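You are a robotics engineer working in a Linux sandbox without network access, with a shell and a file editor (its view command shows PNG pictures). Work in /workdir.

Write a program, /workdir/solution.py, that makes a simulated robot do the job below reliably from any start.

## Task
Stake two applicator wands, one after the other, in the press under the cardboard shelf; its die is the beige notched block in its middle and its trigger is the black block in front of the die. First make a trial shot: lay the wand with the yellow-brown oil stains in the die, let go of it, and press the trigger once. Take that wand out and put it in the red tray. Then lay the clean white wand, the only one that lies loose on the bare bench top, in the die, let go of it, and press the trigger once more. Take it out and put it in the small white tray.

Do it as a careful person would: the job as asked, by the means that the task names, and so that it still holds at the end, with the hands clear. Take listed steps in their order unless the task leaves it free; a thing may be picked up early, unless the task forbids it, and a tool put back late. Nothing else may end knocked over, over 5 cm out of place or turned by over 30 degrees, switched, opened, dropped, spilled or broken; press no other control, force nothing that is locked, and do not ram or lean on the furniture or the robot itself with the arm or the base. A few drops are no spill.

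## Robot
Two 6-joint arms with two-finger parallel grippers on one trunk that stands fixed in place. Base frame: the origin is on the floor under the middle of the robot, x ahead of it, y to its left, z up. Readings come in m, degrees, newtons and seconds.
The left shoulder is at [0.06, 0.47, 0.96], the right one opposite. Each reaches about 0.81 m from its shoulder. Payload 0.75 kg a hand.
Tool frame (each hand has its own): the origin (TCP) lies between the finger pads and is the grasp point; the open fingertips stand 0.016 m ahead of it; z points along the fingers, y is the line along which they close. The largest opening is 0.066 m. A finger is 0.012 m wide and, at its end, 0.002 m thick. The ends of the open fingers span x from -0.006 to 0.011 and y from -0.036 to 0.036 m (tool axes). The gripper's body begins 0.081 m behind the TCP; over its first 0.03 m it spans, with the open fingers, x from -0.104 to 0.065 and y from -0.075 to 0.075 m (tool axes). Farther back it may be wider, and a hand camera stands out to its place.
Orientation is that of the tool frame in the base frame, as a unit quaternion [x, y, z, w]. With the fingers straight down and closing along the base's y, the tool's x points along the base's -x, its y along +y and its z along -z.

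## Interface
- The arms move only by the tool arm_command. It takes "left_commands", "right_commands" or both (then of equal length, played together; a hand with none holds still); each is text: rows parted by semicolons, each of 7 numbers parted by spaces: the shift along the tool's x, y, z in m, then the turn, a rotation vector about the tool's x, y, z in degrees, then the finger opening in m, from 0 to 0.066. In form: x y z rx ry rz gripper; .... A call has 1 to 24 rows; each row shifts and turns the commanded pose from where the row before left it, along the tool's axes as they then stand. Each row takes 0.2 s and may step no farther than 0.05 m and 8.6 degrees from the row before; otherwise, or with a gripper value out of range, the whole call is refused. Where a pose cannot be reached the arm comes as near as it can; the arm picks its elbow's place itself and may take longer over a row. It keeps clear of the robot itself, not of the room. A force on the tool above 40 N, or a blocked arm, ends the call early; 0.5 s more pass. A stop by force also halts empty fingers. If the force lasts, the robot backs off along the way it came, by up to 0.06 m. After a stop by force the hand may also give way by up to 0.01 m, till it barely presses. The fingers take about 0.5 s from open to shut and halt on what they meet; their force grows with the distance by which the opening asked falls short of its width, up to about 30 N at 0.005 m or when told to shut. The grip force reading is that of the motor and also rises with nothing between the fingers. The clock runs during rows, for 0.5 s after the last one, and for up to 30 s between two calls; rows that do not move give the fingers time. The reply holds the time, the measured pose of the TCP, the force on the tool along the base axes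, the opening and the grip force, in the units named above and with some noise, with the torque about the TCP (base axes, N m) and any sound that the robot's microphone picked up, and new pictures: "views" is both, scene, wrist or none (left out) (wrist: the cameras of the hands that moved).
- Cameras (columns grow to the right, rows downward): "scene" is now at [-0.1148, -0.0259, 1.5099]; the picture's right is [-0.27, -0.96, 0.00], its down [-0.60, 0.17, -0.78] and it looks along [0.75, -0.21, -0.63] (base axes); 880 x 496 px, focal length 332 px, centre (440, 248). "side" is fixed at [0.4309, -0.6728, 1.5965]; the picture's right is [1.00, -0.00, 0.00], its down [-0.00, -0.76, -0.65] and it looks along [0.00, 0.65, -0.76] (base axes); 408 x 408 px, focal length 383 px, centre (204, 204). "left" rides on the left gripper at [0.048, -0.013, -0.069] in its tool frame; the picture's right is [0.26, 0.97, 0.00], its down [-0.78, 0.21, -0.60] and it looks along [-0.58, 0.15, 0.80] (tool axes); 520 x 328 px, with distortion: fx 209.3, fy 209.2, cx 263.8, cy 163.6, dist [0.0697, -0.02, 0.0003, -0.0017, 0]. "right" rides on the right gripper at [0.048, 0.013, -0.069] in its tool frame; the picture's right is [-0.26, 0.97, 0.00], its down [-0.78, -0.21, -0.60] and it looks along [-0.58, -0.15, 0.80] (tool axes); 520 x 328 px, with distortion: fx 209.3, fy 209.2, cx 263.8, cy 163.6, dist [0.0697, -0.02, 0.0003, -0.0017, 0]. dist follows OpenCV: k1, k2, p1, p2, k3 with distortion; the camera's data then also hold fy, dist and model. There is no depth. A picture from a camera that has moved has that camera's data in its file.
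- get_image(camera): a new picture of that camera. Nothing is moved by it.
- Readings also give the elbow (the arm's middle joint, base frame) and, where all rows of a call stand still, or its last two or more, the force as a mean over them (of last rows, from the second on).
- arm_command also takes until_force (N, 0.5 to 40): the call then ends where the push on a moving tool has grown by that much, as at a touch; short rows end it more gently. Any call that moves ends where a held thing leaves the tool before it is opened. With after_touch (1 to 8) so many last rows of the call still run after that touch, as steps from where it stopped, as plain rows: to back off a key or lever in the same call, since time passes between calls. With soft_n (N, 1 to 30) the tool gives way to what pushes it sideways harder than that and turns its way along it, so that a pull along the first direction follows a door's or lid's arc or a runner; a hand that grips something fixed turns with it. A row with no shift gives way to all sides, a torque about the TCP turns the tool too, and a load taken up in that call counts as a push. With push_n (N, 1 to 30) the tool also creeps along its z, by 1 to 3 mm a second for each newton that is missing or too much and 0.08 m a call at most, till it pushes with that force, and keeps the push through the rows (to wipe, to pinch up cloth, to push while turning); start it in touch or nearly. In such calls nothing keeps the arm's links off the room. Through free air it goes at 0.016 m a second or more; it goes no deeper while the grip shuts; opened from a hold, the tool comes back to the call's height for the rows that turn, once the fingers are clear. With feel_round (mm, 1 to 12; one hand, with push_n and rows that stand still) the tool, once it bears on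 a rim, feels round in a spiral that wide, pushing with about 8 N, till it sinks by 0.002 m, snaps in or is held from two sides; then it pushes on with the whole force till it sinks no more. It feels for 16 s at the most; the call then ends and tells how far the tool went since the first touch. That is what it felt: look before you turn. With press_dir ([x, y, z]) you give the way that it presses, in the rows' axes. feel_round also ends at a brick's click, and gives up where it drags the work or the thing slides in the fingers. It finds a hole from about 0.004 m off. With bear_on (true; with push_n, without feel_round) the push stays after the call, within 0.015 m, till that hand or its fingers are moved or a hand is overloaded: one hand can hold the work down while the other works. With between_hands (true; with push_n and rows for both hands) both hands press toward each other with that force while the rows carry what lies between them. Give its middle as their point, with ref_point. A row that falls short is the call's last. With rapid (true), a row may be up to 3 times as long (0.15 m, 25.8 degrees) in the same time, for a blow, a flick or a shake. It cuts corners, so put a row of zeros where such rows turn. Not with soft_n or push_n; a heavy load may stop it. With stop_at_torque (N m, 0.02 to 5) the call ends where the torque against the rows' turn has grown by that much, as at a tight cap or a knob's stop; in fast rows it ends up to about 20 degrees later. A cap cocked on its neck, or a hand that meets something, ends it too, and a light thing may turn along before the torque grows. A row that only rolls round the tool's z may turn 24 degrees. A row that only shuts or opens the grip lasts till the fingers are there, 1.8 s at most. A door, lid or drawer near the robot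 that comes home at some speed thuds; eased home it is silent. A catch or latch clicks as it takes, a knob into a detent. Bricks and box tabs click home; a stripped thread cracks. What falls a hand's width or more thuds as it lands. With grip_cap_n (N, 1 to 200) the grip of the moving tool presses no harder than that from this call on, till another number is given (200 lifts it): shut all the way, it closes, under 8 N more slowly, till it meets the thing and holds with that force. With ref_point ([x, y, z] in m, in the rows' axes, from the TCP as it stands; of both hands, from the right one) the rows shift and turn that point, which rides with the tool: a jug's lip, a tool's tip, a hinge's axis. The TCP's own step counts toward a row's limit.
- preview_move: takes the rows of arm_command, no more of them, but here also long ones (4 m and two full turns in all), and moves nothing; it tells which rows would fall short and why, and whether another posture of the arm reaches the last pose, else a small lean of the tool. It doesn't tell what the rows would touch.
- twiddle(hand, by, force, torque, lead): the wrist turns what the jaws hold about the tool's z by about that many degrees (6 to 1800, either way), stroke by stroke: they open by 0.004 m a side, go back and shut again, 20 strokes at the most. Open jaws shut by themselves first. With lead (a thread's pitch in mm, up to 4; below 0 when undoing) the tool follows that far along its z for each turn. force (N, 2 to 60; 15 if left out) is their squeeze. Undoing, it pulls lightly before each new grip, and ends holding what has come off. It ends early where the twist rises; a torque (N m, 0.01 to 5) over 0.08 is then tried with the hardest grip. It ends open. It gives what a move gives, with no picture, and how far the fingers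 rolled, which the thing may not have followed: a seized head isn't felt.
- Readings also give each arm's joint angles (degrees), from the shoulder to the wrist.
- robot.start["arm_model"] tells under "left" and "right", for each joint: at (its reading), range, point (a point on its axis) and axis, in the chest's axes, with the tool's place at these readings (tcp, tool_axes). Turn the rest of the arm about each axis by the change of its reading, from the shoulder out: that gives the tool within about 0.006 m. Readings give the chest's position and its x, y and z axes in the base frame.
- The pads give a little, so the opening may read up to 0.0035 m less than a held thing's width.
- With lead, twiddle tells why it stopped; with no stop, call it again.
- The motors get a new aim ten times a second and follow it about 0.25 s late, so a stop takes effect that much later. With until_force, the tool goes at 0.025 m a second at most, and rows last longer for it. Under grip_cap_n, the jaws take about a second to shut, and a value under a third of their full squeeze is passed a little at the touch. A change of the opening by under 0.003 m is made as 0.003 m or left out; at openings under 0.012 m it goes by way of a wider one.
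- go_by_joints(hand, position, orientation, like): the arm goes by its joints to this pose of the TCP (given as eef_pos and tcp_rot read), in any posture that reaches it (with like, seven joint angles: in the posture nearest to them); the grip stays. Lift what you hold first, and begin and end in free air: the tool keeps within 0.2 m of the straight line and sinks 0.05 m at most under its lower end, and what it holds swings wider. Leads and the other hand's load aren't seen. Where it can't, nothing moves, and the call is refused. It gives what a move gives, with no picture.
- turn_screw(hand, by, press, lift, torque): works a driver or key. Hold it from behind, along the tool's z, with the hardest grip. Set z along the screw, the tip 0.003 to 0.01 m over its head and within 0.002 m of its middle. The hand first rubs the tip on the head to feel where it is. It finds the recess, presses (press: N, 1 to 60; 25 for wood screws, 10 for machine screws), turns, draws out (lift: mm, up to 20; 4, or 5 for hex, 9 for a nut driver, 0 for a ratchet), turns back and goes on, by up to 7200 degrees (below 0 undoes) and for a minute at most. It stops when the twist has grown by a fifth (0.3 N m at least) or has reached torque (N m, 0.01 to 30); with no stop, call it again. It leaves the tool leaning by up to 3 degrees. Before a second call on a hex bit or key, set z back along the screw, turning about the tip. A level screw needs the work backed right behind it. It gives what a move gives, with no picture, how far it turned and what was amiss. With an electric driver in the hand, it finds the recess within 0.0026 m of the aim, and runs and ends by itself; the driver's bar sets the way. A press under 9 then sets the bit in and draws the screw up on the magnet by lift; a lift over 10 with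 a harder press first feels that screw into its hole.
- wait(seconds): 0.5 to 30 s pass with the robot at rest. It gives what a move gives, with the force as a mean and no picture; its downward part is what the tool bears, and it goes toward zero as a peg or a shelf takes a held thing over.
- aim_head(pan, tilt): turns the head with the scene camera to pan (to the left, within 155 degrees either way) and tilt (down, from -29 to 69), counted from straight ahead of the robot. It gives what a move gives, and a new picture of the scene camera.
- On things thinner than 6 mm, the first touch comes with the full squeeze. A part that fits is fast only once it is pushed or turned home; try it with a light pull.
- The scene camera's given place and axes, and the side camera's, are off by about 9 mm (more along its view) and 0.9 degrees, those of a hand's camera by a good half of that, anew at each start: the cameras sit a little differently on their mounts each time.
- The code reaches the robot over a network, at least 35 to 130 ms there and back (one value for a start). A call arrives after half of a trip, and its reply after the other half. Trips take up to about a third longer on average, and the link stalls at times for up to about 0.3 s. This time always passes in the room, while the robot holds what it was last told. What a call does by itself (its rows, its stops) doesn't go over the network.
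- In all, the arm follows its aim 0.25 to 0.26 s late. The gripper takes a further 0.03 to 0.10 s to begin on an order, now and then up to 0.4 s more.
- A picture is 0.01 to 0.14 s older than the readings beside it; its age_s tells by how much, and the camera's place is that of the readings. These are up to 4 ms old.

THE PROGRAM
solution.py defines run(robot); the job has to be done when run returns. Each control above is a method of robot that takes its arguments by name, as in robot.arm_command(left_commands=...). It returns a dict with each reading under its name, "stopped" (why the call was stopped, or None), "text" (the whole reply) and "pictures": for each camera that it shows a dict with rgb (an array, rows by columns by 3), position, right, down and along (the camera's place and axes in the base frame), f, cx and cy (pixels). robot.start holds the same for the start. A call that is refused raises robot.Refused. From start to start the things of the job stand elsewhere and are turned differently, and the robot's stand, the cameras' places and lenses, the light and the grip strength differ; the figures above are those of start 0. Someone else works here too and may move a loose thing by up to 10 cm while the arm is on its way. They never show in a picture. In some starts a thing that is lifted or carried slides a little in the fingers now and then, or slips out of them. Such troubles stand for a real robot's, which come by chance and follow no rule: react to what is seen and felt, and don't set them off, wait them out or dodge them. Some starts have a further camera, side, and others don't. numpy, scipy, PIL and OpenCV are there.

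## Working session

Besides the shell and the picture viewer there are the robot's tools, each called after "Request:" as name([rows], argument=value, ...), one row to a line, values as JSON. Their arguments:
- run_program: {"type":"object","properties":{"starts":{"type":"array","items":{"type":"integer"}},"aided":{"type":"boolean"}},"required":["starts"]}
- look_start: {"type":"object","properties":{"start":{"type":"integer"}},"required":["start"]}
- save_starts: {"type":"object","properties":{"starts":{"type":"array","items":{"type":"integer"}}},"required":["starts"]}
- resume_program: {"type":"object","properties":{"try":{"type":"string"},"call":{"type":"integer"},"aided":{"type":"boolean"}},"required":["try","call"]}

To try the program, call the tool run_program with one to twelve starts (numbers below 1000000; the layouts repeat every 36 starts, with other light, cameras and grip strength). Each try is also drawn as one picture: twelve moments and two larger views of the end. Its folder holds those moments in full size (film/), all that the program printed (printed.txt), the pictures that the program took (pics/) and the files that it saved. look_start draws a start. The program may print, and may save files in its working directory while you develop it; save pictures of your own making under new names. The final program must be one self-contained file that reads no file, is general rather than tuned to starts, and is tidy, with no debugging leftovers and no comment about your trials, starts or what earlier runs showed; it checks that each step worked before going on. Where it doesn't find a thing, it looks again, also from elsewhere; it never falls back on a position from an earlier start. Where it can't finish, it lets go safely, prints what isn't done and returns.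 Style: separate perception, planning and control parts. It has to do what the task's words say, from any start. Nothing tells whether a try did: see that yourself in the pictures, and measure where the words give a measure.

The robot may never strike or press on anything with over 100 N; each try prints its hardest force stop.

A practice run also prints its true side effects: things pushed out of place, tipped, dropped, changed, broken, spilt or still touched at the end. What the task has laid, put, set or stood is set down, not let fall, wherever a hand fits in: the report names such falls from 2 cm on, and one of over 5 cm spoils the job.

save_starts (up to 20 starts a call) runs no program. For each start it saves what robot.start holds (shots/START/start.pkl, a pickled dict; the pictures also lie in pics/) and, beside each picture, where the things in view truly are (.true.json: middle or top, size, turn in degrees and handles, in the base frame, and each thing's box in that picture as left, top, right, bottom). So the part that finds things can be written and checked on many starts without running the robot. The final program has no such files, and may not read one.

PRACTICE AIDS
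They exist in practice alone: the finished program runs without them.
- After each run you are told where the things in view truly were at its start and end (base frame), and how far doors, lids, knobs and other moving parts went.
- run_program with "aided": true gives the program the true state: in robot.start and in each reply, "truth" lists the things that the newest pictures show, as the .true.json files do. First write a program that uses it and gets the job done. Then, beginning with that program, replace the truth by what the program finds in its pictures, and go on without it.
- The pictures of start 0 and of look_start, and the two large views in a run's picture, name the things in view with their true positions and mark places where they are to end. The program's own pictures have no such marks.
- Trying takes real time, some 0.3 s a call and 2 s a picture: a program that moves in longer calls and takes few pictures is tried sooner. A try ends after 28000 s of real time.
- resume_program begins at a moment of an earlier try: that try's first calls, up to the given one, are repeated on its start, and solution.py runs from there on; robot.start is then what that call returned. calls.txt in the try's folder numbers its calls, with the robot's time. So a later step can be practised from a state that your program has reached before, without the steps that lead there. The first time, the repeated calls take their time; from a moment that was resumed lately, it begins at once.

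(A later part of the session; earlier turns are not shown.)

Request:
run_program(starts=[60023,60020,60016,60043], aided=true)

```text
start 60023: the program ran to its end; ended at 649 s after 369 calls; force stops 0; side effects: none; picture: runs/041_start60023/film.png
truly, at the start (base frame, m): oil-stained wand middle [0.515, -0.397, 0.759], turned 0.0 degrees; middle press die top [0.535, -0.093, 0.787], turned -90.0 degrees; middle press trigger middle [0.524, -0.105, 0.785], slid to -0.0 (shut 0.0, open 0.003); reject tray middle [0.612, -0.439, 0.767], turned 84.0 degrees; applicator wand middle [0.545, 0.216, 0.759], turned -71.0 degrees; weighing tray middle [0.65, 0.285, 0.76], turned 0.0 degrees; flocked tip middle [0.511, 0.205, 0.759], turned -71.0 degrees; staking pin middle [0.561, -0.039, 0.796], slid to -0.0 (shut 0.0, open 0.006); masking tape roll middle [0.654, 0.158, 0.803], turned -20.0 degrees; square bottle cap middle [0.535, 0.327, 0.763], turned -42.0 degrees; wide tape roll middle [0.653, 0.156, 0.772], turned -70.0 degrees; staking pin middle [0.561, -0.172, 0.796], slid to -0.0 (shut 0.0, open 0.006); wand stem middle [0.746, 0.069, 0.905], turned 128.0 degrees; wand stem middle [0.758, 0.019, 0.905], turned 118.0 degrees; wand stem middle [0.744, 0.045, 0.905], turned -72.0 degrees; wand stem middle [0.746, -0.048, 0.905], turned 146.0 degrees
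truly, at the end (base frame, m): oil-stained wand middle [0.613, -0.435, 0.763], turned 175.0 degrees; middle press die top [0.535, -0.093, 0.787], turned -90.0 degrees; middle press trigger middle [0.524, -0.105, 0.785], slid to -0.0 (shut 0.0, open 0.003); reject tray middle [0.612, -0.439, 0.767], turned 84.0 degrees; applicator wand middle [0.536, -0.095, 0.796], turned -86.0 degrees; weighing tray middle [0.65, 0.285, 0.76], turned 0.0 degrees; square bottle cap middle [0.535, 0.327, 0.763], turned -42.0 degrees; masking tape roll middle [0.654, 0.158, 0.803], turned -20.0 degrees; staking pin middle [0.561, -0.172, 0.796], slid to -0.0 (shut 0.0, open 0.006); wide tape roll middle [0.653, 0.156, 0.772], turned -70.0 degrees; staking pin middle [0.561, -0.039, 0.796], slid to -0.0 (shut 0.0, open 0.006); wand stem middle [0.746, 0.069, 0.905], turned 128.0 degrees; fan head middle [0.592, 0.522, 0.878], turned to -0.0 degrees (shut 0.0, open 45.0); fan rotor middle [0.592, 0.528, 0.88], turned to 0.0 degrees (shut 0.0, open 360.0); flocked tip middle [0.571, -0.092, 0.796], turned -86.0 degrees; wand stem middle [0.744, 0.045, 0.905], turned -72.0 degrees
truly, parts that move: middle press trigger slides from 0 (shut) to 3 (open) mm: -0 at the start, -0 to 0.3 on the way, -0 at the end; staking pin slides from 0 (shut) to 6 (open) mm: -0 at the start, -0 to -0 on the way, -0 at the end; fan head turns from 0 (shut) to 45 (open) degrees: -0 at the start, -0 to -0 on the way, -0 at the end; fan rotor turns from 0 (shut) to 360 (open) degrees: 0 at the start, 0 to 0 on the way, 0 at the end; middle press air lever turns from 90 (shut) to 0 (open) degrees: 0 at the start, 0 to 0 on the way, 0 at the end; fan switch slides from 0 (shut) to 12 (open) mm: 0 at the start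, 0 to 0 on the way, 0 at the end
right r0 g20.4: 0.4/-0.4 -0.9/1.0 -0.6/-0.2 0.2/-1.0 -0.0/-0.5 clicks 0 | left r30 g20.4: 4.8/-4.4 S S S S S S clicks 0 | calls 369 cpu 95

start 60020: the program ran to its end; ended at 742 s after 366 calls; force stops 0; side effects: none; picture: runs/041_start60020/film.png
truly, at the start (base frame, m): oil-stained wand middle [0.515, -0.347, 0.759], turned 0.0 degrees; middle press die top [0.535, -0.043, 0.787], turned -90.0 degrees; middle press trigger middle [0.524, -0.055, 0.785], slid to -0.0 (shut 0.0, open 0.003); reject tray middle [0.714, -0.452, 0.767], turned 142.0 degrees; applicator wand middle [0.544, 0.266, 0.759], turned -71.0 degrees; weighing tray middle [0.65, 0.335, 0.76], turned 0.0 degrees; flocked tip middle [0.511, 0.255, 0.759], turned -71.0 degrees; staking pin middle [0.561, -0.122, 0.796], slid to -0.0 (shut 0.0, open 0.006); masking tape roll middle [0.654, 0.208, 0.803], turned -20.0 degrees; square bottle cap middle [0.535, 0.377, 0.763], turned -42.0 degrees; wide tape roll middle [0.653, 0.206, 0.772], turned -70.0 degrees; wand stem middle [0.746, 0.119, 0.905], turned 128.0 degrees; wand stem middle [0.758, 0.07, 0.905], turned 118.0 degrees; wand stem middle [0.744, 0.095, 0.905], turned -72.0 degrees; wand stem middle [0.746, 0.002, 0.905], turned 146.0 degrees
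truly, at the end (base frame, m): oil-stained wand middle [0.722, -0.447, 0.762], turned 91.0 degrees; middle press die top [0.535, -0.043, 0.787], turned -90.0 degrees; middle press trigger middle [0.524, -0.055, 0.785], slid to -0.0 (shut 0.0, open 0.003); reject tray middle [0.714, -0.452, 0.767], turned 142.0 degrees; applicator wand middle [0.544, 0.266, 0.759], turned -71.0 degrees; weighing tray middle [0.65, 0.335, 0.76], turned 0.0 degrees; square bottle cap middle [0.535, 0.377, 0.763], turned -42.0 degrees; masking tape roll middle [0.654, 0.208, 0.803], turned -20.0 degrees; staking pin middle [0.561, -0.122, 0.796], slid to -0.0 (shut 0.0, open 0.006); wide tape roll middle [0.653, 0.206, 0.772], turned -70.0 degrees; staking pin middle [0.561, 0.011, 0.796], slid to -0.0 (shut 0.0, open 0.006); fan head middle [0.592, 0.572, 0.878], turned to -0.0 degrees (shut 0.0, open 45.0); wand stem middle [0.746, 0.119, 0.905], turned 128.0 degrees; fan rotor middle [0.592, 0.578, 0.88], turned to 0.0 degrees (shut 0.0, open 360.0); tissue pack middle [0.667, 0.452, 0.767], turned -8.0 degrees; wand stem middle [0.744, 0.095, 0.905], turned -72.0 degrees
truly, parts that move: middle press trigger slides from 0 (shut) to 3 (open) mm: -0 at the start, -0 to 0.2 on the way, -0 at the end; staking pin slides from 0 (shut) to 6 (open) mm: -0 at the start, -0 to -0 on the way, -0 at the end; fan head turns from 0 (shut) to 45 (open) degrees: -0 at the start, -0 to -0 on the way, -0 at the end; fan rotor turns from 0 (shut) to 360 (open) degrees: 0 at the start, 0 to 0 on the way, 0 at the end; middle press air lever turns from 90 (shut) to 0 (open) degrees: 0 at the start, 0 to 0 on the way, 0 at the end; fan switch slides from 0 (shut) to 12 (open) mm: 0 at the start, 0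 to 0 on the way, 0 at the end
right r1 g20.7: 4.1/-3.3 -0.2/-0.5 -0.8/0.3 -1.1/1.0 0.3/-0.2 clicks 0 | left r14 g20.7: S S S S S S clicks 0 | calls 366 cpu 142

start 60016: the program ran to its end; ended at 950 s after 620 calls; force stops 0; side effects: none; picture: runs/041_start60016/film.png
truly, at the start (base frame, m): oil-stained wand middle [0.465, -0.247, 0.759], turned 0.0 degrees; middle press die top [0.485, 0.057, 0.787], turned -90.0 degrees; middle press trigger middle [0.474, 0.045, 0.785], slid to -0.0 (shut 0.0, open 0.003); reject tray middle [0.584, -0.36, 0.767], turned -56.0 degrees; applicator wand middle [0.494, 0.366, 0.759], turned -71.0 degrees; weighing tray middle [0.622, 0.421, 0.76], turned 180.0 degrees; staking pin middle [0.511, -0.022, 0.796], slid to -0.0 (shut 0.0, open 0.006); flocked tip middle [0.465, -0.282, 0.759], turned 0.0 degrees; staking pin middle [0.511, 0.111, 0.796], slid to -0.0 (shut 0.0, open 0.006); flocked tip middle [0.461, 0.355, 0.759], turned -71.0 degrees; wand stem middle [0.696, 0.102, 0.905], turned 146.0 degrees; middle press air lever middle [0.736, -0.268, 0.794], turned to 0.0 degrees (shut 90.0, open 0.0); wand stem middle [0.696, 0.219, 0.905], turned 128.0 degrees; masking tape roll middle [0.604, 0.308, 0.803], turned -20.0 degrees; wand stem middle [0.708, 0.17, 0.905], turned 118.0 degrees; wand stem middle [0.721, 0.101, 0.905], turned 178.0 degrees
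truly, at the end (base frame, m): oil-stained wand middle [0.592, -0.357, 0.762], turned 71.0 degrees; middle press die top [0.485, 0.057, 0.787], turned -90.0 degrees; middle press trigger middle [0.474, 0.045, 0.785], slid to -0.0 (shut 0.0, open 0.003); reject tray middle [0.584, -0.36, 0.767], turned -56.0 degrees; applicator wand middle [0.486, 0.057, 0.796], turned -89.0 degrees; weighing tray middle [0.622, 0.421, 0.76], turned 180.0 degrees; square bottle cap middle [0.485, 0.477, 0.763], turned -42.0 degrees; masking tape roll middle [0.604, 0.308, 0.803], turned -20.0 degrees; wide tape roll middle [0.603, 0.306, 0.772], turned -70.0 degrees; staking pin middle [0.511, -0.022, 0.796], slid to -0.0 (shut 0.0, open 0.006); staking pin middle [0.511, 0.111, 0.796], slid to -0.0 (shut 0.0, open 0.006); wand stem middle [0.696, 0.219, 0.905], turned 128.0 degrees; fan head middle [0.542, 0.672, 0.878], turned to -0.0 degrees (shut 0.0, open 45.0); fan rotor middle [0.542, 0.678, 0.88], turned to 0.0 degrees (shut 0.0, open 360.0); flocked tip middle [0.521, 0.057, 0.796], turned -90.0 degrees; wand stem middle [0.694, 0.195, 0.905], turned -72.0 degrees
truly, parts that move: middle press trigger slides from 0 (shut) to 3 (open) mm: -0 at the start, -0 to 0.4 on the way, -0 at the end; staking pin slides from 0 (shut) to 6 (open) mm: -0 at the start, -0 to -0 on the way, -0 at the end; middle press air lever turns from 90 (shut) to 0 (open) degrees: 0 at the start, 0 to 0 on the way, 0 at the end; fan head turns from 0 (shut) to 45 (open) degrees: -0 at the start, -0 to -0 on the way, -0 at the end; fan rotor turns from 0 (shut) to 360 (open) degrees: 0 at the start, 0 to 0 on the way, 0 at the end; fan switch slides from 0 (shut) to 12 (open) mm: 0 at the start,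 0 to 0 on the way, 0 at the end
right r-14 g20.0: -0.8/1.7 -0.9/1.9 -0.3/0.0 -0.2/0.0 0.7/-0.5 clicks 0 | left r0 g20.6: -1.7/0.7 0.1/0.7 -0.3/1.2 -0.1/0.9 -0.7/1.1 0.5/-0.2 -0.5/0.5 0.6/-0.9 1.1/0.1 0.9/-0.4 clicks 0 | calls 620 cpu 110

start 60043: the program ran to its end; ended at 1049 s after 638 calls; force stops 0; side effects: none; picture: runs/041_start60043/film.png
truly, at the start (base frame, m): oil-stained wand middle [0.515, -0.397, 0.759], turned 0.0 degrees; middle press die top [0.535, -0.093, 0.787], turned -90.0 degrees; middle press trigger middle [0.524, -0.105, 0.785], slid to -0.0 (shut 0.0, open 0.003); reject tray middle [0.644, -0.401, 0.767], turned 146.0 degrees; applicator wand middle [0.545, 0.216, 0.759], turned -71.0 degrees; weighing tray middle [0.65, 0.285, 0.76], turned 0.0 degrees; staking pin middle [0.561, -0.172, 0.796], slid to -0.0 (shut 0.0, open 0.006); flocked tip middle [0.511, 0.205, 0.759], turned -71.0 degrees; masking tape roll middle [0.654, 0.158, 0.803], turned -20.0 degrees; square bottle cap middle [0.535, 0.327, 0.763], turned -42.0 degrees; wide tape roll middle [0.653, 0.156, 0.772], turned -70.0 degrees; wand stem middle [0.746, 0.069, 0.905], turned 128.0 degrees; wand stem middle [0.746, -0.048, 0.905], turned 146.0 degrees; wand stem middle [0.758, 0.019, 0.905], turned 118.0 degrees; wand stem middle [0.744, 0.045, 0.905], turned -72.0 degrees
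truly, at the end (base frame, m): oil-stained wand middle [0.65, -0.412, 0.763], turned -174.0 degrees; middle press die top [0.535, -0.093, 0.787], turned -90.0 degrees; middle press trigger middle [0.524, -0.105, 0.785], slid to -0.0 (shut 0.0, open 0.003); reject tray middle [0.644, -0.401, 0.767], turned 146.0 degrees; applicator wand middle [0.535, -0.094, 0.796], turned -90.0 degrees; weighing tray middle [0.65, 0.285, 0.76], turned 0.0 degrees; square bottle cap middle [0.535, 0.327, 0.763], turned -42.0 degrees; masking tape roll middle [0.654, 0.158, 0.803], turned -20.0 degrees; staking pin middle [0.561, -0.172, 0.796], slid to -0.0 (shut 0.0, open 0.006); wide tape roll middle [0.653, 0.156, 0.772], turned -70.0 degrees; staking pin middle [0.561, -0.039, 0.796], slid to -0.0 (shut 0.0, open 0.006); wand stem middle [0.746, 0.069, 0.905], turned 128.0 degrees; fan head middle [0.592, 0.522, 0.878], turned to -0.0 degrees (shut 0.0, open 45.0); fan rotor middle [0.592, 0.528, 0.88], turned to 0.0 degrees (shut 0.0, open 360.0); flocked tip middle [0.57, -0.093, 0.796], turned -90.0 degrees; tissue pack middle [0.667, 0.402, 0.767], turned -8.0 degrees
truly, parts that move: middle press trigger slides from 0 (shut) to 3 (open) mm: -0 at the start, -0 to 2.1 on the way, -0 at the end; staking pin slides from 0 (shut) to 6 (open) mm: -0 at the start, -0 to 5.1 on the way, -0 at the end; fan head turns from 0 (shut) to 45 (open) degrees: -0 at the start, -0 to -0 on the way, -0 at the end; fan rotor turns from 0 (shut) to 360 (open) degrees: 0 at the start, 0 to 0 on the way, 0 at the end; middle press air lever turns from 90 (shut) to 0 (open) degrees: 0 at the start, 0 to 0 on the way, 0 at the end; fan switch slides from 0 (shut) to 12 (open) mm: 0 at the start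, 0 to 0 on the way, 0 at the end
right r-1 g20.4: S 0.2/-0.2 0.6/-1.4 -0.0/-0.9 0.7/-1.1 -0.1/-0.5 clicks 0 | left r31 g20.0: 2.1/-2.2 0.3/-1.4 0.3/-1.8 1.1/-1.2 0.0/-0.6 1.8/-1.8 1.0/-1.2 0.5/-1.6 -0.5/0.0 0.1/-1.2 clicks 2 | calls 638 cpu 141
```

```bash
cd /workdir; echo 60020; awk '/== left find_wand/{f=1} f' runs/041_start60020/trace.txt | grep -v -E 'creep|fing q| tray q' | head -34 | cut -c1-170; grep -c setback runs/041_start60020/trace.txt; grep -B1 setback runs/041_start60020/trace.txt | cut -c1-150; echo 60023; grep -B4 setback runs/041_start60023/trace.txt | head -22| cut -c1-170
```

```text
60020
== left find_wand #275
   #276 travel(1) ([-40. 310. 130.] y5 p35 r0) err [-0.2 -1.   4.3] rot 0.6 e100
   #277 lying q0.87 ([ 23.4 313.8   7.6] h-161.0 d0.4) true [  9 309   9] err [-1.2 -0.6 -1.5] tilt 90 intool [-20.9   0.4 140.3]
   looks_like False True
== left take_loose #277
   #280 travel(3) ([ 15.9 330.5  65.2] y-161 p-30 r18) err [-1.  -2.7  0.8] rot 0.8 e94
   #281 lying q0.67 ([ 20.4 316.4   9.9] h-161.1 d-2.5) true [  9 309   9] err [-4.2  2.1  1.6] tilt 90 intool [25.9  5.  49.7]
   #282 travel(1) ([ 21.1 315.2  68. ] y-161 p-30 r2) err [-1.5 -0.1  0.3] rot 0.4 e82
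   #283 lying q0.60 ([ 24.2 317.2   7.5] h-161.8 d1.8) true [  9 309   9] err [-0.4  3.  -2.1] tilt 90 intool [27.7  4.  57.1]
   #283 lying q0.62 ([ 22.4 316.    9. ] h-159.9 d-0.0) true [  9 309   9] err [-2.1  1.3  0. ] tilt 90 intool [28.5  3.  53.2]
   #285 slide(1) ([ 19.  320.2  45.2] y-160 p-30 r8) err [-0.4 -3.3  1.1] rot 0.5 e87
   #286 lying q0.50 ([ 22.1 316.1   9. ] h-159.8 d-0.0) true [  9 309   9] err [-2.4  1.4  0. ] tilt 90 intool [15.2  2.5 32.8]
   setback the wand is not where it was
== left get_clear #286
== left over_die #287
   #289 travel(2) ([-22.8  13.4  99.8] y0 p35 r-14) err [-1.  -0.8 -0.8] rot 0.5 e40
   #290 press q0.70 tool ([-25.   11.9  97.4] y0 p34 r-14)
   #290 lying q0.41 ([-12.9   4.   46. ] h0.7 d-0.0) true [  9 309   9] err [  -5.4 -304.8   37. ] tilt 90 intool [-19.4  -4.5  49.5]
   #290 lying q0.39 ([-12.  -15.1  53.1] h-1.7 d5.4) true [  9 309   9] err [  -4.6 -324.6   42.5] tilt 90 intool [-17.4  15.8  48. ]
== left find_wand #290
   #291 travel(1) ([-40. 310. 130.] y5 p35 r0) err [ 0.2 -3.4  2.5] rot 0.8 e100
   #296 lying q0.96 ([ 24.9 313.3   7.4] h-160.6 d0.0) true [  9 309   9] err [ 0.3 -1.2 -1.6] tilt 90 intool [-20.9  -2.  141. ]
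   looks_like False True
== left take_loose #296
   #298 travel(2) ([ 12.9 342.2  95. ] y-161 p-30 r20) err [-1.5 -2.1  0.5] rot 0.6 e97
   #299 lying q0.39 ([ 25.  314.1   9.3] h-152.7 d-0.4) true [  9 309   9] err [ 1.3 -2.4  0.5] tilt 90 intool [40.1  1.7 80.3]
   setback the wand is not where it was
== left get_clear #299
== left over_die #300
   #303 travel(3) ([-22.8  13.4  99.8] y0 p35 r-14) err [0.8 1.6 0.5] rot 0.3 e41
   #304 press q0.70 tool ([-22.7  14.5  99.2] y0 p35 r-14)
   #304 lying q0.42 ([-12.5  -0.   46.1] h-0.5 d0.0) true [  9 309   9] err [  -5.  -309.2   37.1] tilt 90 intool [-22.8   1.1  51.1]
   #304 lying q0.37 ([-12.1 -18.7  46.9] h2.4 d-1.3) true [  9 309   9] err [  -4.7 -327.    38.3] tilt 90 intool [-24.7  19.5  54.4]
== left find_wand #304
6
   #286 lying q0.50 ([ 22.1 316.1   9. ] h-159.8 d-0.0) true [  9 309   9] err [-2.4  1.4  0. ] tilt 90 intool [15.2  2.5 32.8]
   setback the wand is not where it was
--
   #299 lying q0.39 ([ 25.  314.1   9.3] h-152.7 d-0.4) true [  9 309   9] err [ 1.3 -2.4  0.5] tilt 90 intool [40.1  1.7 80.3]
   setback the wand is not where it was
--
   #325 lying q0.46 ([ 21.4 315.6   9. ] h-161.1 d-0.1) true [  9 309   9] err [-3.2  1.3  0. ] tilt 90 intool [ 8.7 -0.7 20.3]
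   setback the wand is not where it was
--
   #336 lying q0.37 ([ 25.4 314.7   9. ] h-162.8 d0.8) true [  9 309   9] err [ 0.6  0.9 -0.2] tilt 90 intool [39.8  2.4 81.7]
   setback the wand is not where it was
--
   #350 lying q0.43 ([ 26.  314.6   9. ] h-159.7 d2.0) true [  9 309   9] err [ 1.6 -0.1 -0.6] tilt 90 intool [40.9  2.9 80.9]
   setback the wand is not where it was
--
   #360 lying q0.36 ([ 25.6 314.3   8.9] h-161.1 d2.3) true [  9 309   9] err [ 1.  -0.  -0.7] tilt 90 intool [40.   1.1 82.2]
   setback the wand is not where it was
60023
   #332 slide(1) ([-23.5  30.  107.9] y3 p34 r-29) err [ 0.8 -0.7  2.6] rot 0.2 e41
   #334 press q0.72 tool ([-23.9  29.3 110.7] y3 p34 r-29)
   #334 lying q0.82 ([-14.6  -4.4  46. ] h4.8 d0.1) true [ 1 -2 46] err [ 0.8 -1.  -0. ] tilt 90 intool [-34.6  -1.9  64.9]
== left take_from_die #334
   setback the left hand has no way to get at the wand
--
   #336 travel(1) ([-22.8  30.5  98.8] y-0 p35 r-30) err [ 2.3 -0.9  6.3] rot 0.6 e44
   #337 press q0.73 tool ([-20.5  29.6 105.3] y-0 p36 r-30)
   #337 lying q0.78 ([-14.5  -4.4  46. ] h4.6 d0.1) true [ 1 -2 46] err [ 1.  -1.1 -0.1] tilt 90 intool [-34.8  -0.1  59.2]
== left take_from_die #337
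   setback the left hand has no way to get at the wand
--
   #343 travel(1) ([-22.8  30.5  98.8] y-0 p35 r-30) err [ 0.9 -0.   0.5] rot 0.4 e44
   #344 press q0.72 tool ([-21.8  30.2  99.6] y0 p35 r-30)
   #344 lying q0.77 ([-14.6  -4.5  46. ] h4.7 d0.1) true [ 1 -2 46] err [ 0.9 -1.1 -0.1] tilt 90 intool [-30.8   3.6  56.3]
== left take_from_die #344
   setback the left hand has no way to get at the wand
--
   #349 travel(1) ([-22.8  30.5  98.8] y-0 p35 r-30) err [1.4 0.  0.8] rot 0.4 e44
   #350 press q0.73 tool ([-21.2  30.5  99.8] y0 p35 r-30)
   #350 lying q0.76 ([-14.5  -4.5  46. ] h4.7 d0.1) true [ 1 -2 46] err [ 0.9 -1.1 -0.1] tilt 90 intool [-31.5   3.8  56.2]
== left take_from_die #350
```

```bash
cd /workdir && grep -B9 -A3 'click$' runs/041_start60043/trace.txt | cut -c1-150; grep -B3 setback runs/041_start60043/trace.txt | cut -c1-170
```

```text
   #343 creep ask [ 0.2  0.2 -1.2] got [ 0.5  0.1 -1.3]
   #343 sink(3) ([-23.2   7.8  67.8] y2 p35 r-30) err [ 0.3 -0.1 -0.1] rot 0.4 e34
   #344 press q0.68 tool ([-22.4   7.6  67.9] y2 p35 r-30)
   #344 lying q0.85 ([-14.3  -2.1  46. ] h2.0 d0.1) true [ 1 -1 46] err [ 1.2 -0.5 -0.1] tilt 90 intool [-7.4 -2.2 24.1]
   #345 creep ask [-0.6 -3.8 -7.4] got [-0.  -2.8 -7.9]
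   #346 creep ask [-0.5 -2.5 -2.1] got [-0.8 -3.  -2.3]
   #346 sink(2) ([-23.    2.2  57.8] y2 p35 r-30) err [-0.3 -0.5 -0.1] rot 0.6 e31
   #347 press q0.67 tool ([-23.3   1.7  57.7] y3 p34 r-30)
   #347 lying q0.84 ([-14.3  -2.1  46. ] h2.1 d0.0) true [ 1 -1 46] err [ 1.2 -0.5 -0. ] tilt 90 intool [ 0.4 -2.3 15.1]
   #348 !! None heard: click
   #348 fingers -> 17.4 force 9.8
   #349 lift_off(1) got [0.4 0.5 1.8] e31
   #350 slide(1) ([-23.6   1.  100.3] y2 p35 r-30) err [-0.  -2.   6.8] rot 0.5 e30
--
   #544 sink(3) ([-22.7   9.   67.7] y1 p35 r-30) err [0.9 0.5 0.3] rot 0.4 e35
   #545 press q0.68 tool ([-21.9   9.3  68.5] y1 p35 r-30)
   #545 lying q0.84 ([-14.   -1.1  45.9] h1.0 d0.2) true [ 2  0 46] err [ 0.5 -0.8 -0.2] tilt 90 intool [-8.  -2.1 24.7]
   #546 creep ask [-0.8 -4.3 -7.8] got [-1.7 -4.3 -8.2]
   #547 creep ask [ 1.  -1.6 -2.3] got [ 1.5 -1.5 -2.3]
   #547 sink(2) ([-22.6   3.3  57.8] y1 p35 r-30) err [0.5 0.2 0.2] rot 0.6 e31
   #548 press q0.66 tool ([-21.8   3.5  58.1] y1 p34 r-30)
   #548 lying q0.84 ([-14.   -1.1  45.9] h1.0 d0.1) true [ 2  0 46] err [ 0.5 -0.8 -0.1] tilt 90 intool [-1.  -1.8 15. ]
   #549 fingers -> 17.0 force 9.9
   #550 !! None heard: click
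   #550 lift_off(1) got [-1.   0.4  1.9] e32
   #551 slide(1) ([-21.9   2.5 103. ] y1 p34 r-30) err [-1.3  0.3  0.6] rot 0.3 e31
   #552 held q0.94 ([-13.7  -4.6  98.3] h2.2 d0.8) true [ 2 -3 98] err [ 0.7 -1.   0. ] tilt 87 intool [-1.   0.  15.1]
   #14 lying q0.35 ([  32.5 -321.6    8.8] h-28.7 d-1.9) true [ -20 -304    9] err [ 67.  -25.5   0.4] tilt 90 intool [-13.4   7.5 141.9]
   #14 lying q0.70 ([  86.7 -241.2    8.3] h-37.9 d-7.0) true [ -20 -304    9] err [119.7  52.8   1.3] tilt 90 intool [ 22.7 -77.7 170.5]
   looks_like True True
   setback the right hand has no way to turn the wand
```

```bash
cd /workdir && ls && wc -l src/* && cat mk.sh && cat exp32.py
```

```text
b2.py
ba0.py
ba1.py
ba2.py
body.py
ck.py
core0.py
crop.py
dev.py
devwrap.py
dv.py
endv.py
exp1.py
exp2.py
exp20.py
exp21.py
exp3.py
exp30.py
exp31.py
exp32.py
exp4.py
final_w10.py
fing.py
fr.py
jl.py
kin.py
lib0.py
lib1.py
mk.sh
mkres.py
mkset2.py
mont.py
pics
pl.py
pv.py
pw.py
relabel.py
runs
seq.py
shots
solution.py
src
src_bak_w10
src_bak_w8
src_bak_w9
start0
t1.py
t10.py
t11.py
t12.py
t13.py
t14.py
t15.py
t16.py
t17.py
t18.py
t19.py
t2.py
t20.py
t21.py
t22.py
t23.py
t24.py
t25.py
t26.py
t27.py
t28.py
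t29.py
t3.py
t30.py
t31.py
t32.py
t33.py
t34.py
t35.py
t36.py
t37.py
t38.py
t39.py
t4.py
t40.py
t41.py
t42.py
t43.py
t44.py
t45.py
t46.py
t47.py
t48.py
t49.py
t5.py
t50.py
t51.py
t52.py
t53.py
t54.py
t55.py
t56.py
t57.py
t58.py
t59.py
t6.py
t60.py
t61.py
t62.py
t63.py
t64.py
t7.py
t8.py
t9.py
tmp
tools_dump.py
tri.py
v1.py
  154 src/1_geometry.py
  541 src/2_perception.py
  308 src/3_planning.py
  106 src/4_control.py
  448 src/5_task.py
 1557 total
#!/bin/bash
cd /workdir; cat src/[1-5]_*.py > solution.py; [ "$1" = final ] || cat devwrap.py >> solution.py; [ -n "$2" ] && cat $2 >> solution.py; python3 -c "import solution" && python3 -m pyflakes solution.py 2>/dev/null; wc -l solution.py

# ---- experiment: skew after a guided release ----
_rel=Hand.release
def _release(self, way=None):
    self.holding=False
    self.set_fingers(20.0*MM)
    _S['g']=self.arm.gap
    _rel(self,way)
Hand.release=_release
def _run(robot):
    right,left=Hand(robot,'right'),Hand(robot,'left'); left.park(); right.park()
    out=open('shots.txt','w'); msg=[]
    for hand,stained,tray,N in ((right,True,RED_TRAY,5),(left,False,WHITE_TRAY,10)):
      _S['cur']=hand.side; hand.find_press(shift(0.51,0,0.75)); hand.find_tray(tray); wand=None; res=[]; fails=0
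      while len(res)<N and fails<6:
        try:
            if wand is None: hand.take_for_die(hand.find_wand(stained))
            else: hand.take_from_die(wand)
            hand.lay_in_die(); wand=hand.see_in_die()
            res.append('lost' if wand is None else '%.1f/%.1f%s'%(heading(wand)/DEG,wand[1,3]/MM,'' if in_die(wand,2.3*MM) else '!'))
        except Setback as s:
            fails+=1; print('   setback',s); res.append('S'); N+=1
            try: hand.get_clear(); wand=hand.over_die()
            except Setback: break
      msg.append('%s r%.0f g%.1f: %s clicks %d'%(hand.side,np.arcsin(hand.tool[2,1])/DEG,_S['g']/MM,' '.join(res),hand.arm.clicks))
      if hand is right: hand.take_from_die(wand); hand.lay_in_tray(tray)
      hand.withdraw()
    _SUM.clear(); _SUM.extend(msg)
```

```bash
cd /workdir && cat src/5_task*
```

```text
# ======================================================================================
# The job
# ======================================================================================
TRIES = 4

# Stands for looking: x, distance outward, z, yaw, pitch and roll (degrees), as for the left hand.
PRESS_STANDS = [(0.43, 0.04, 0.96, 0, 38, -10), (0.46, 0.07, 0.97, 0, 40, -10),  # in the base frame
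                (0.42, -0.02, 0.96, 0, 38, -20), (0.44, 0.12, 0.98, 0, 42, 0)]
TRAY_STANDS = [(0.04, 0.39, 0.20, 15, 38), (-0.02, 0.46, 0.22, 25, 38), (-0.03, 0.30, 0.22, 0, 38),
               (0.04, 0.44, 0.22, 40, 38), (-0.08, 0.39, 0.20, 15, 38), (0.02, 0.32, 0.24, 5, 45),
               (-0.09, 0.45, 0.20, 30, 38), (0.02, 0.42, 0.14, 15, 45)]
WAND_STANDS = [(-0.04, 0.31, 0.13, 5, 35), (-0.03, 0.38, 0.15, 15, 35), (-0.05, 0.25, 0.12, 0, 40),
               (0.03, 0.41, 0.17, 15, 38), (-0.06, 0.15, 0.13, 0, 35), (-0.06, 0.03, 0.13, 0, 35, -14)]


class Setback(Exception):
    """A step did not work; the job may try it again."""


class Hand:
    """One arm with its camera and its skills. Poses are in the station frame."""

    def __init__(self, robot, side):
        self.side = side
        self.arm = Arm(robot, side)
        self.estimator = Estimator(side, robot.start)
        self.observer = Observer(self.estimator)
        self.planner = Planner(self.estimator)
        self.outward = self.planner.outward
        self.holding = False
        self.at_work = False
        self.view = self.tray_place = None

    @property
    def tool(self):
        return self.estimator.tool(self.arm.joints)

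    @property
    def hold(self):
        return self.estimator.pose(HELD) if self.holding else None

    def pose(self, x, outward, z, yaw=0, pitch=35, roll=0):
        """A tool pose given for the left hand, and mirrored for the right one."""
        return frame(attitude(self.outward * yaw * DEG, pitch * DEG, self.outward * roll * DEG),
                     (x, self.outward * outward, z))

    def need(self, plan, purpose):
        if plan is None:
            raise Setback(f"the {self.side} hand has no way to {purpose}")
        return plan

    def stance_at(self, wand, hold):
        return self.need(self.planner.taking_stance(wand, hold), "get at the wand")

    # ---- moving ----
    def check_hold(self):
        if self.holding and self.arm.gap < 3 * MM:
            self.holding = False
            raise Setback("the wand slipped out of the fingers")

    def move(self, plan_path):
        """Follow a path. Friction alone can stop the arm, so it tries anew unless stopped twice at one place."""
        stops = []
        while len(stops) < TRIES and (len(stops) < 2 or norm(stops[-1] - stops[-2]) > 5 * MM):
            ran_through = self.arm.follow([self.estimator.joints(pose) for pose in plan_path()])
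            self.check_hold()
            if ran_through:
                return
            stops.append(self.tool[:3, 3])
        raise Setback(f"the {self.side} arm was stopped: {self.arm.reply['stopped'] or 'out of reach'}")

    def travel(self, goal):
        self.move(lambda: self.need(self.planner.route(self.tool, goal, self.arm.gap, self.hold), "pass"))

    def slide(self, goal):
        self.move(lambda: self.planner.segment(self.tool, goal, 10 * MM))

    def swing(self, goal):
        """Move high above the bench; the goal is in the base frame."""
        self.move(lambda: self.planner.segment(self.tool, inv(self.estimator.pose(STATION)) @ goal))

    def sink(self, goal, way=UP, tolerance=1.5 * MM):
        """Come down on a pose from this way in ever shorter steps, growing more lenient if it takes long."""
        if norm(step_of(inv(self.tool) @ goal)[3:]) > 5 * DEG:
            self.slide(backed(goal, max(self.tool[2, 3] - goal[2, 3], 15 * MM), way))
        for grace in MM * np.array([0, 0, 0, 0.3, 0.6, 0.9, 1.2]):
            height = self.tool[2, 3] - goal[2, 3]
            due, low = backed(goal, height, way), height < MM + grace
            if low and norm(due[:2, 3] - self.tool[:2, 3]) < tolerance + grace:
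                break
            aim = backed(goal, min(height, max(height - 2 * MM, 0) / 3), way)
            self.arm.creep(self.estimator.joints(due), self.estimator.joints(aim), braced=low)
            self.check_hold()
        miss = self.tool[:3, 3] - goal[:3, 3]
        if miss[2] > 4 * MM or norm(miss[:2]) > 3 * tolerance + 2 * MM:
            raise Setback(f"the {self.side} hand did not get to its place")

    def rise(self, way=None):
        if way is None:
            way = UP if self.holding else way_out(self.tool)
        goal = backed(self.tool, HOVER, way)
        self.arm.lift_off(1.5 * MM)
        self.slide(goal)

    def set_fingers(self, opening):
        for _ in range(TRIES):
            if self.arm.set_fingers(opening):
                break
        self.check_hold()

    def park(self):
        self.swing(frame(attitude(self.outward * np.pi), (0.30, self.outward * 0.40, 1.08)))

    def withdraw(self):
        if self.at_work:
            self.travel(self.pose(-0.15, 0.3, 0.25, 10, 20))

    # ---- looking ----
    def look(self, takes=8):
        self.view = self.arm.picture(takes)
        self.check_hold()
        self.observer.take_in(self.view, self.holding)
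        return self.view

    def survey(self, stands, shape=None, place=None):
        """Pictures from those of the stands that are free, first those that show this shape best."""
        goals = [self.pose(*stand) for stand in stands]
        if place is not None:
            mount = self.estimator.pose(MOUNT)
            goals.sort(key=lambda goal: -self.view.share(shape, inv(goal @ mount) @ place))
        for goal in goals:
            if self.planner.reaches(goal) and self.planner.hand_room(goal, self.arm.gap) > 10 * MM:
                self.travel(goal)
                yield self.look()

    def find_press(self, expected):
        self.swing(self.pose(0.38, 0.22, 1.0, 0, 25))
        for stand in PRESS_STANDS:
            self.swing(self.pose(*stand))
            view, unknowing = self.look(), self.estimator.snapshot()
            if self.observer.find_press(view, expected):
                seen = [self.view_die(*stand) for stand in ((-0.04, 0.0, 0.125), (-0.03, 0.05, 0.105))]
                if any(seen):
                    self.at_work = True
                    return
            self.estimator.keep(unknowing)
        raise Setback(f"the {self.side} hand's camera did not find the press")

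    def view_die(self, *stand):
        self.travel(self.planner.easiest(self.pose(*stand, 0, 35, -roll) for roll in range(6, 40, 4)))
        return self.observer.follow_press(self.look(), 12 * MM)

    def check_press(self, span, wand=None):
        view = self.look(takes=1)
        if not self.observer.follow_press(view, span, wand):
            raise Setback("the press is not to be seen where it was")
        return view

    def note_tray(self, tray, place):
        """Keep clear of the tray from now on, if it was seen. Tells whether it was."""
        if place is not None:
            self.tray_place = place
            self.planner.obstacles["tray"] = (place, tray_boxes(tray))
        return place is not None

    def find_tray(self, tray):
        for view in self.survey(TRAY_STANDS, tray, self.tray_place):
            if self.note_tray(tray, self.observer.find_tray(view, tray, (0.13, self.outward * 0.4, 0))):
                return
        raise Setback(f"the {tray.name} was not found")

    def find_wand(self, stained):
        for view in self.survey(WAND_STANDS):
            wand = self.observer.find_wand(view, self.tool[:2, 3] + (0.07, 0), stained)
            if wand is not None:
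                return lying(wand, 0)
        raise Setback("the wand was not found")

    def see_wand(self, view, span):
        wand = self.observer.follow_wand(view, span, 3 * DEG)
        if wand is None:
            raise Setback("the wand is not where it was")
        return wand

    def see_in_die(self):
        """The pose of a wand that lies in the die or askew on top of it, or None."""
        view = self.check_press(10 * MM, LAID)
        self.estimator.set(LYING, LAID, (4, 3, 0.3, 0.1, 0.3, 4))
        wand = self.observer.follow_wand(view, 12 * MM, 6 * DEG)
        if wand is not None and in_die(wand):
            return level(wand)
        return self.observer.follow_wand(view, 20 * MM, 30 * DEG, lying(LAID, -8 * DEG), 0.6)

    def measure_wand(self, wand, hold):
        """A loose wand's pose. Only pictures from two sides tell how it dips, and so how far off it is."""
        planes = []
        for stand in self.planner.side_stands(wand, self.stance_at(wand, hold)):
            self.travel(stand)
            sighting = self.observer.sight_wand(self.look(), wand)
            if sighting is None:
                raise Setback("the wand is not where it was")
            wand = sighting[0]
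            planes.append(sighting[1] / norm(sighting[1]))
        axis = np.cross(*planes)
        dip = -np.arctan(axis[2] / (axis @ level(wand)[:3, 0])) if norm(axis) > 0.1 else 0.0
        if dip > -4 * DEG:
            dip = WAND_LEAN * (dip > 0.4 * WAND_LEAN)
        self.estimator.set(LYING, lying(wand, dip), (6, 6, 0.3, 0.1, 0.2, 3))
        return self.see_wand(self.view, 10 * MM)

    # ---- handling ----
    def grasp(self, wand, hold, see):
        """From above a wand, come down round its cap, looking on the way, and lift it."""
        tool = off_trigger(self.stance_at(wand, hold), 3 * MM)
        self.set_fingers(GRIP_GAP)
        self.slide(backed(tool, 23 * MM, way_out(tool)))
        for height, tolerance in ((10 * MM, 2 * MM), (0, 1.5 * MM)):
            seen = see()
            tool, wand = seen @ inv(wand) @ tool, seen
            self.sink(backed(tool, height, way_out(tool)), way_out(tool), tolerance)
        with contextlib.suppress(Setback):  # the fingers may hide too much of it by now
            wand = see()
        x, _, z = (inv(hold) @ inv(self.tool) @ wand)[:3, 3]
        self.set_fingers(0.0)
        if not 1.75 * CAP_RADIUS < self.arm.gap < 2.3 * CAP_RADIUS:
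            raise Setback("the fingers missed the cap")
        self.estimator.set(HELD, hold @ shift(x, 0, z), np.ones(6))
        self.holding = True
        self.rise()
        self.look()

    def take_loose(self, wand, hold):
        self.grasp(self.measure_wand(wand, hold), hold, lambda: self.see_wand(self.look(), 6 * MM))

    def over_die(self):
        """Go to look at the die. Gives the pose of the wand in it, or None."""
        tool = self.stance_at(LAID, self.planner.taking_hold())
        self.travel(backed(tool, HOVER, way_out(tool)))
        return self.see_in_die()

    def take_from_die(self, wand):
        hold = self.planner.taking_hold()
        if not in_die(wand):
            wand = self.measure_wand(wand, hold)
        self.grasp(wand, hold, lambda: self.see_wand(self.check_press(4 * MM, wand), 4 * MM))

    def take_for_die(self, wand):
        """Take a loose wand, setting it down and taking it anew if it lies the wrong way round."""
        for _ in range(TRIES):
            holds = self.planner.laying_holds(wand)
            if holds:
                return self.take_loose(wand, holds[0])
            hold, spot = self.need(self.planner.set_down(wand, self.planner.all_holds(wand)), "turn the wand")
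            self.take_loose(wand, hold)
            wand = self.put_down(spot)
        raise Setback("the wand would not lie the right way round")

    def release(self, way=None):
        self.holding = False
        self.set_fingers(GRIP_GAP)
        if self.arm.gap < GRIP_GAP - 4 * MM:
            self.set_fingers(GRIP_GAP)
        self.rise(way)
        self.set_fingers(WIDE_OPEN)

    def lower(self, tool, way_in, way_off):
        """From above, set the held wand down with the tool at this pose. Gives where it should lie."""
        self.slide(backed(tool, 15 * MM, way_in))
        self.sink(tool, way_in, 3 * MM)
        wand = self.tool @ self.hold
        self.release(way_off)
        return lying(wand, 0)

    def put_down(self, spot):
        tool = self.need(self.planner.stance(spot, self.hold, -2 * MM), "set the wand down")
        self.travel(backed(tool, HOVER))
        return self.lower(tool, UP, way_out(tool))

    def lay_in_die(self):
        """Bring the wand down into the notch, slanting so that its tip ends at the back stop, and let go."""
        def stance(height):
            return backed(self.need(self.planner.laying_stance(self.hold), "reach the die"), height, slant)

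        slant = np.array([-0.25, 0.0, 1.0])
        self.travel(stance(HOVER))
        self.check_press(10 * MM)
        self.slide(stance(22 * MM))
        for height, tolerance in ((10 * MM, 1.5 * MM), (0, 1.2 * MM), (0, 1.2 * MM)):
            self.check_press(4 * MM)
            self.sink(stance(height), slant, tolerance)
        self.release()

    def press_trigger(self):
        """Push the trigger down with shut fingers, a step at a time, until it clicks."""
        touch = self.planner.trigger_stance()
        self.travel(backed(touch, HOVER))
        if self.see_in_die() is None:
            if self.over_die() is None:
                raise Setback("the wand is gone from the die")
            self.travel(backed(touch, HOVER))
        self.set_fingers(0.0)
        self.slide(backed(touch, 22 * MM))
        self.check_press(4 * MM, LAID)
        self.sink(backed(touch, 5 * MM), tolerance=2 * MM)
        for _ in range(18):
            if not self.arm.clicks:
                self.arm.play([shift(z=-1.5 * MM) @ self.arm.command] * 2)
        self.arm.lift_off(8 * MM)
        if not self.arm.clicks:
            raise Setback("the trigger did not click")

    def lay_in_tray(self, tray):
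        for _ in range(TRIES):
            self.find_tray(tray)
            place = self.tray_place
            tool = self.need(self.planner.tray_stance(tray, place, self.hold), f"get into the {tray.name}")
            way = way_back(tool)
            self.travel(backed(tool, HOVER, way))
            if self.note_tray(tray, self.observer.follow_tray(self.look(), tray, place)):
                return self.lower(shift(*self.tray_place[:3, 3] - place[:3, 3]) @ tool, way, way)
        raise Setback(f"the {tray.name} did not stay in its place")

    def lies_in_tray(self, tray, wand):
        for view in itertools.chain([self.look()], self.survey(TRAY_STANDS[:4], WAND, wand)):
            seen = self.observer.follow_wand(view, 25 * MM, 21 * DEG, wand)
            if seen is not None:
                self.find_tray(tray)
                return spare_in(tray, self.tray_place, seen) > 0
        return False

    def get_clear(self):
        """End up above the work with empty, open fingers; a held wand is set down on the bench."""
        if self.arm.opening < GRIP_GAP and self.arm.gap > 3 * MM and not self.holding:
            self.set_fingers(GRIP_GAP)
        if self.planner.hand_room(self.tool, WIDE_OPEN) < 15 * MM:
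            self.rise()
        if self.holding:
            self.put_down(self.need(self.planner.set_down(self.tool, [self.hold]), "set the wand down")[1])
        self.set_fingers(WIDE_OPEN)


class Staking:
    """One wand's way from the bench through the press to its tray."""

    def __init__(self, name, stained, tray, hand, presser):
        self.name, self.stained, self.tray, self.hand, self.presser = name, stained, tray, hand, presser
        self.may_be_in_die = self.done = False
        self.shots = 0

    def undone(self):
        steps = [(self.shots == 1, f"stake the {self.name} with one shot ({self.shots} heard)"),
                 (self.done, f"put the {self.name} in the {self.tray.name}")]
        return [step for done, step in steps if not done]

    def listen(self):
        """Count the clicks that the two hands have heard as this wand's shots. Tells whether there was one."""
        for arm in (self.hand.arm, self.presser.arm):
            self.shots, arm.clicks = self.shots + arm.clicks, 0
        return self.shots > 0

    def load(self):
        """Get the wand to lie in the die, right up to the back stop, where the pins meet its stem."""
        hand = self.hand
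        wand = hand.over_die() if self.may_be_in_die else None
        for _ in range(TRIES):
            if wand is None:
                hand.take_for_die(hand.find_wand(self.stained))
            elif in_die(wand, 2.3 * MM):
                return
            else:
                hand.take_from_die(wand)
            self.may_be_in_die = True
            hand.lay_in_die()
            wand = hand.see_in_die()
        if wand is None or not in_die(wand, 2.3 * MM):
            raise Setback("the wand would not lie right in the die")

    def shoot(self):
        if self.presser is not self.hand:
            self.hand.withdraw()
        try:
            self.presser.press_trigger()
        finally:
            self.presser.get_clear()
            if self.presser is not self.hand:
                self.presser.withdraw()

    def unload(self):
        hand = self.hand
        wand = hand.over_die()
        self.may_be_in_die = wand is not None
        if wand is None:
            wand = hand.find_wand(self.stained)
            if spare_in(self.tray, hand.tray_place, wand) > 0:
                return
            holds = hand.planner.laying_holds(wand) or hand.planner.all_holds(wand)
            hand.take_loose(wand, hand.need(next(iter(holds), None), "get at the wand"))
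        else:
            hand.take_from_die(wand)
        if not hand.lies_in_tray(self.tray, hand.lay_in_tray(self.tray)):
            raise Setback(f"the wand is not to be seen in the {self.tray.name}")

    def carry_out(self):
        hand = self.hand
        hand.find_press(shift(0.51, 0.0, 0.75))
        for _ in range(2 * TRIES):
            try:
                if not self.listen():
                    hand.find_tray(self.tray)
                    self.load()
                    if self.listen():
                        print(f"{self.name}: the trigger went off as the wand was laid, so it is not pressed again")
                    else:
                        self.shoot()
                if not self.done:
                    self.unload()
                    self.done = True
                return hand.withdraw()
            except Setback as setback:
                print(f"{self.name}: {setback}")
                hand.get_clear()
            finally:
                self.listen()
        if not self.shots or self.may_be_in_die and not self.done:
            raise Setback(f"the {self.name} did not get through the press")
        with contextlib.suppress(Setback):
            hand.withdraw()


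def run(robot):
    right, left = Hand(robot, "right"), Hand(robot, "left")
    stakings = [Staking("oil-stained wand", True, RED_TRAY, right, right),
                Staking("clean wand", False, WHITE_TRAY, left, right)]
    try:
        left.park()
        right.park()
        for staking in stakings:
            staking.carry_out()
    except (Setback, robot.Refused) as trouble:
        print(f"giving up: {trouble}")
        for hand in (right, left):
            with contextlib.suppress(Setback, robot.Refused):
                hand.get_clear()
                hand.withdraw()
    undone = [step for staking in stakings for step in staking.undone()]
    print("not done: " + "; ".join(undone) if undone else "both wands are staked and in their trays")
```

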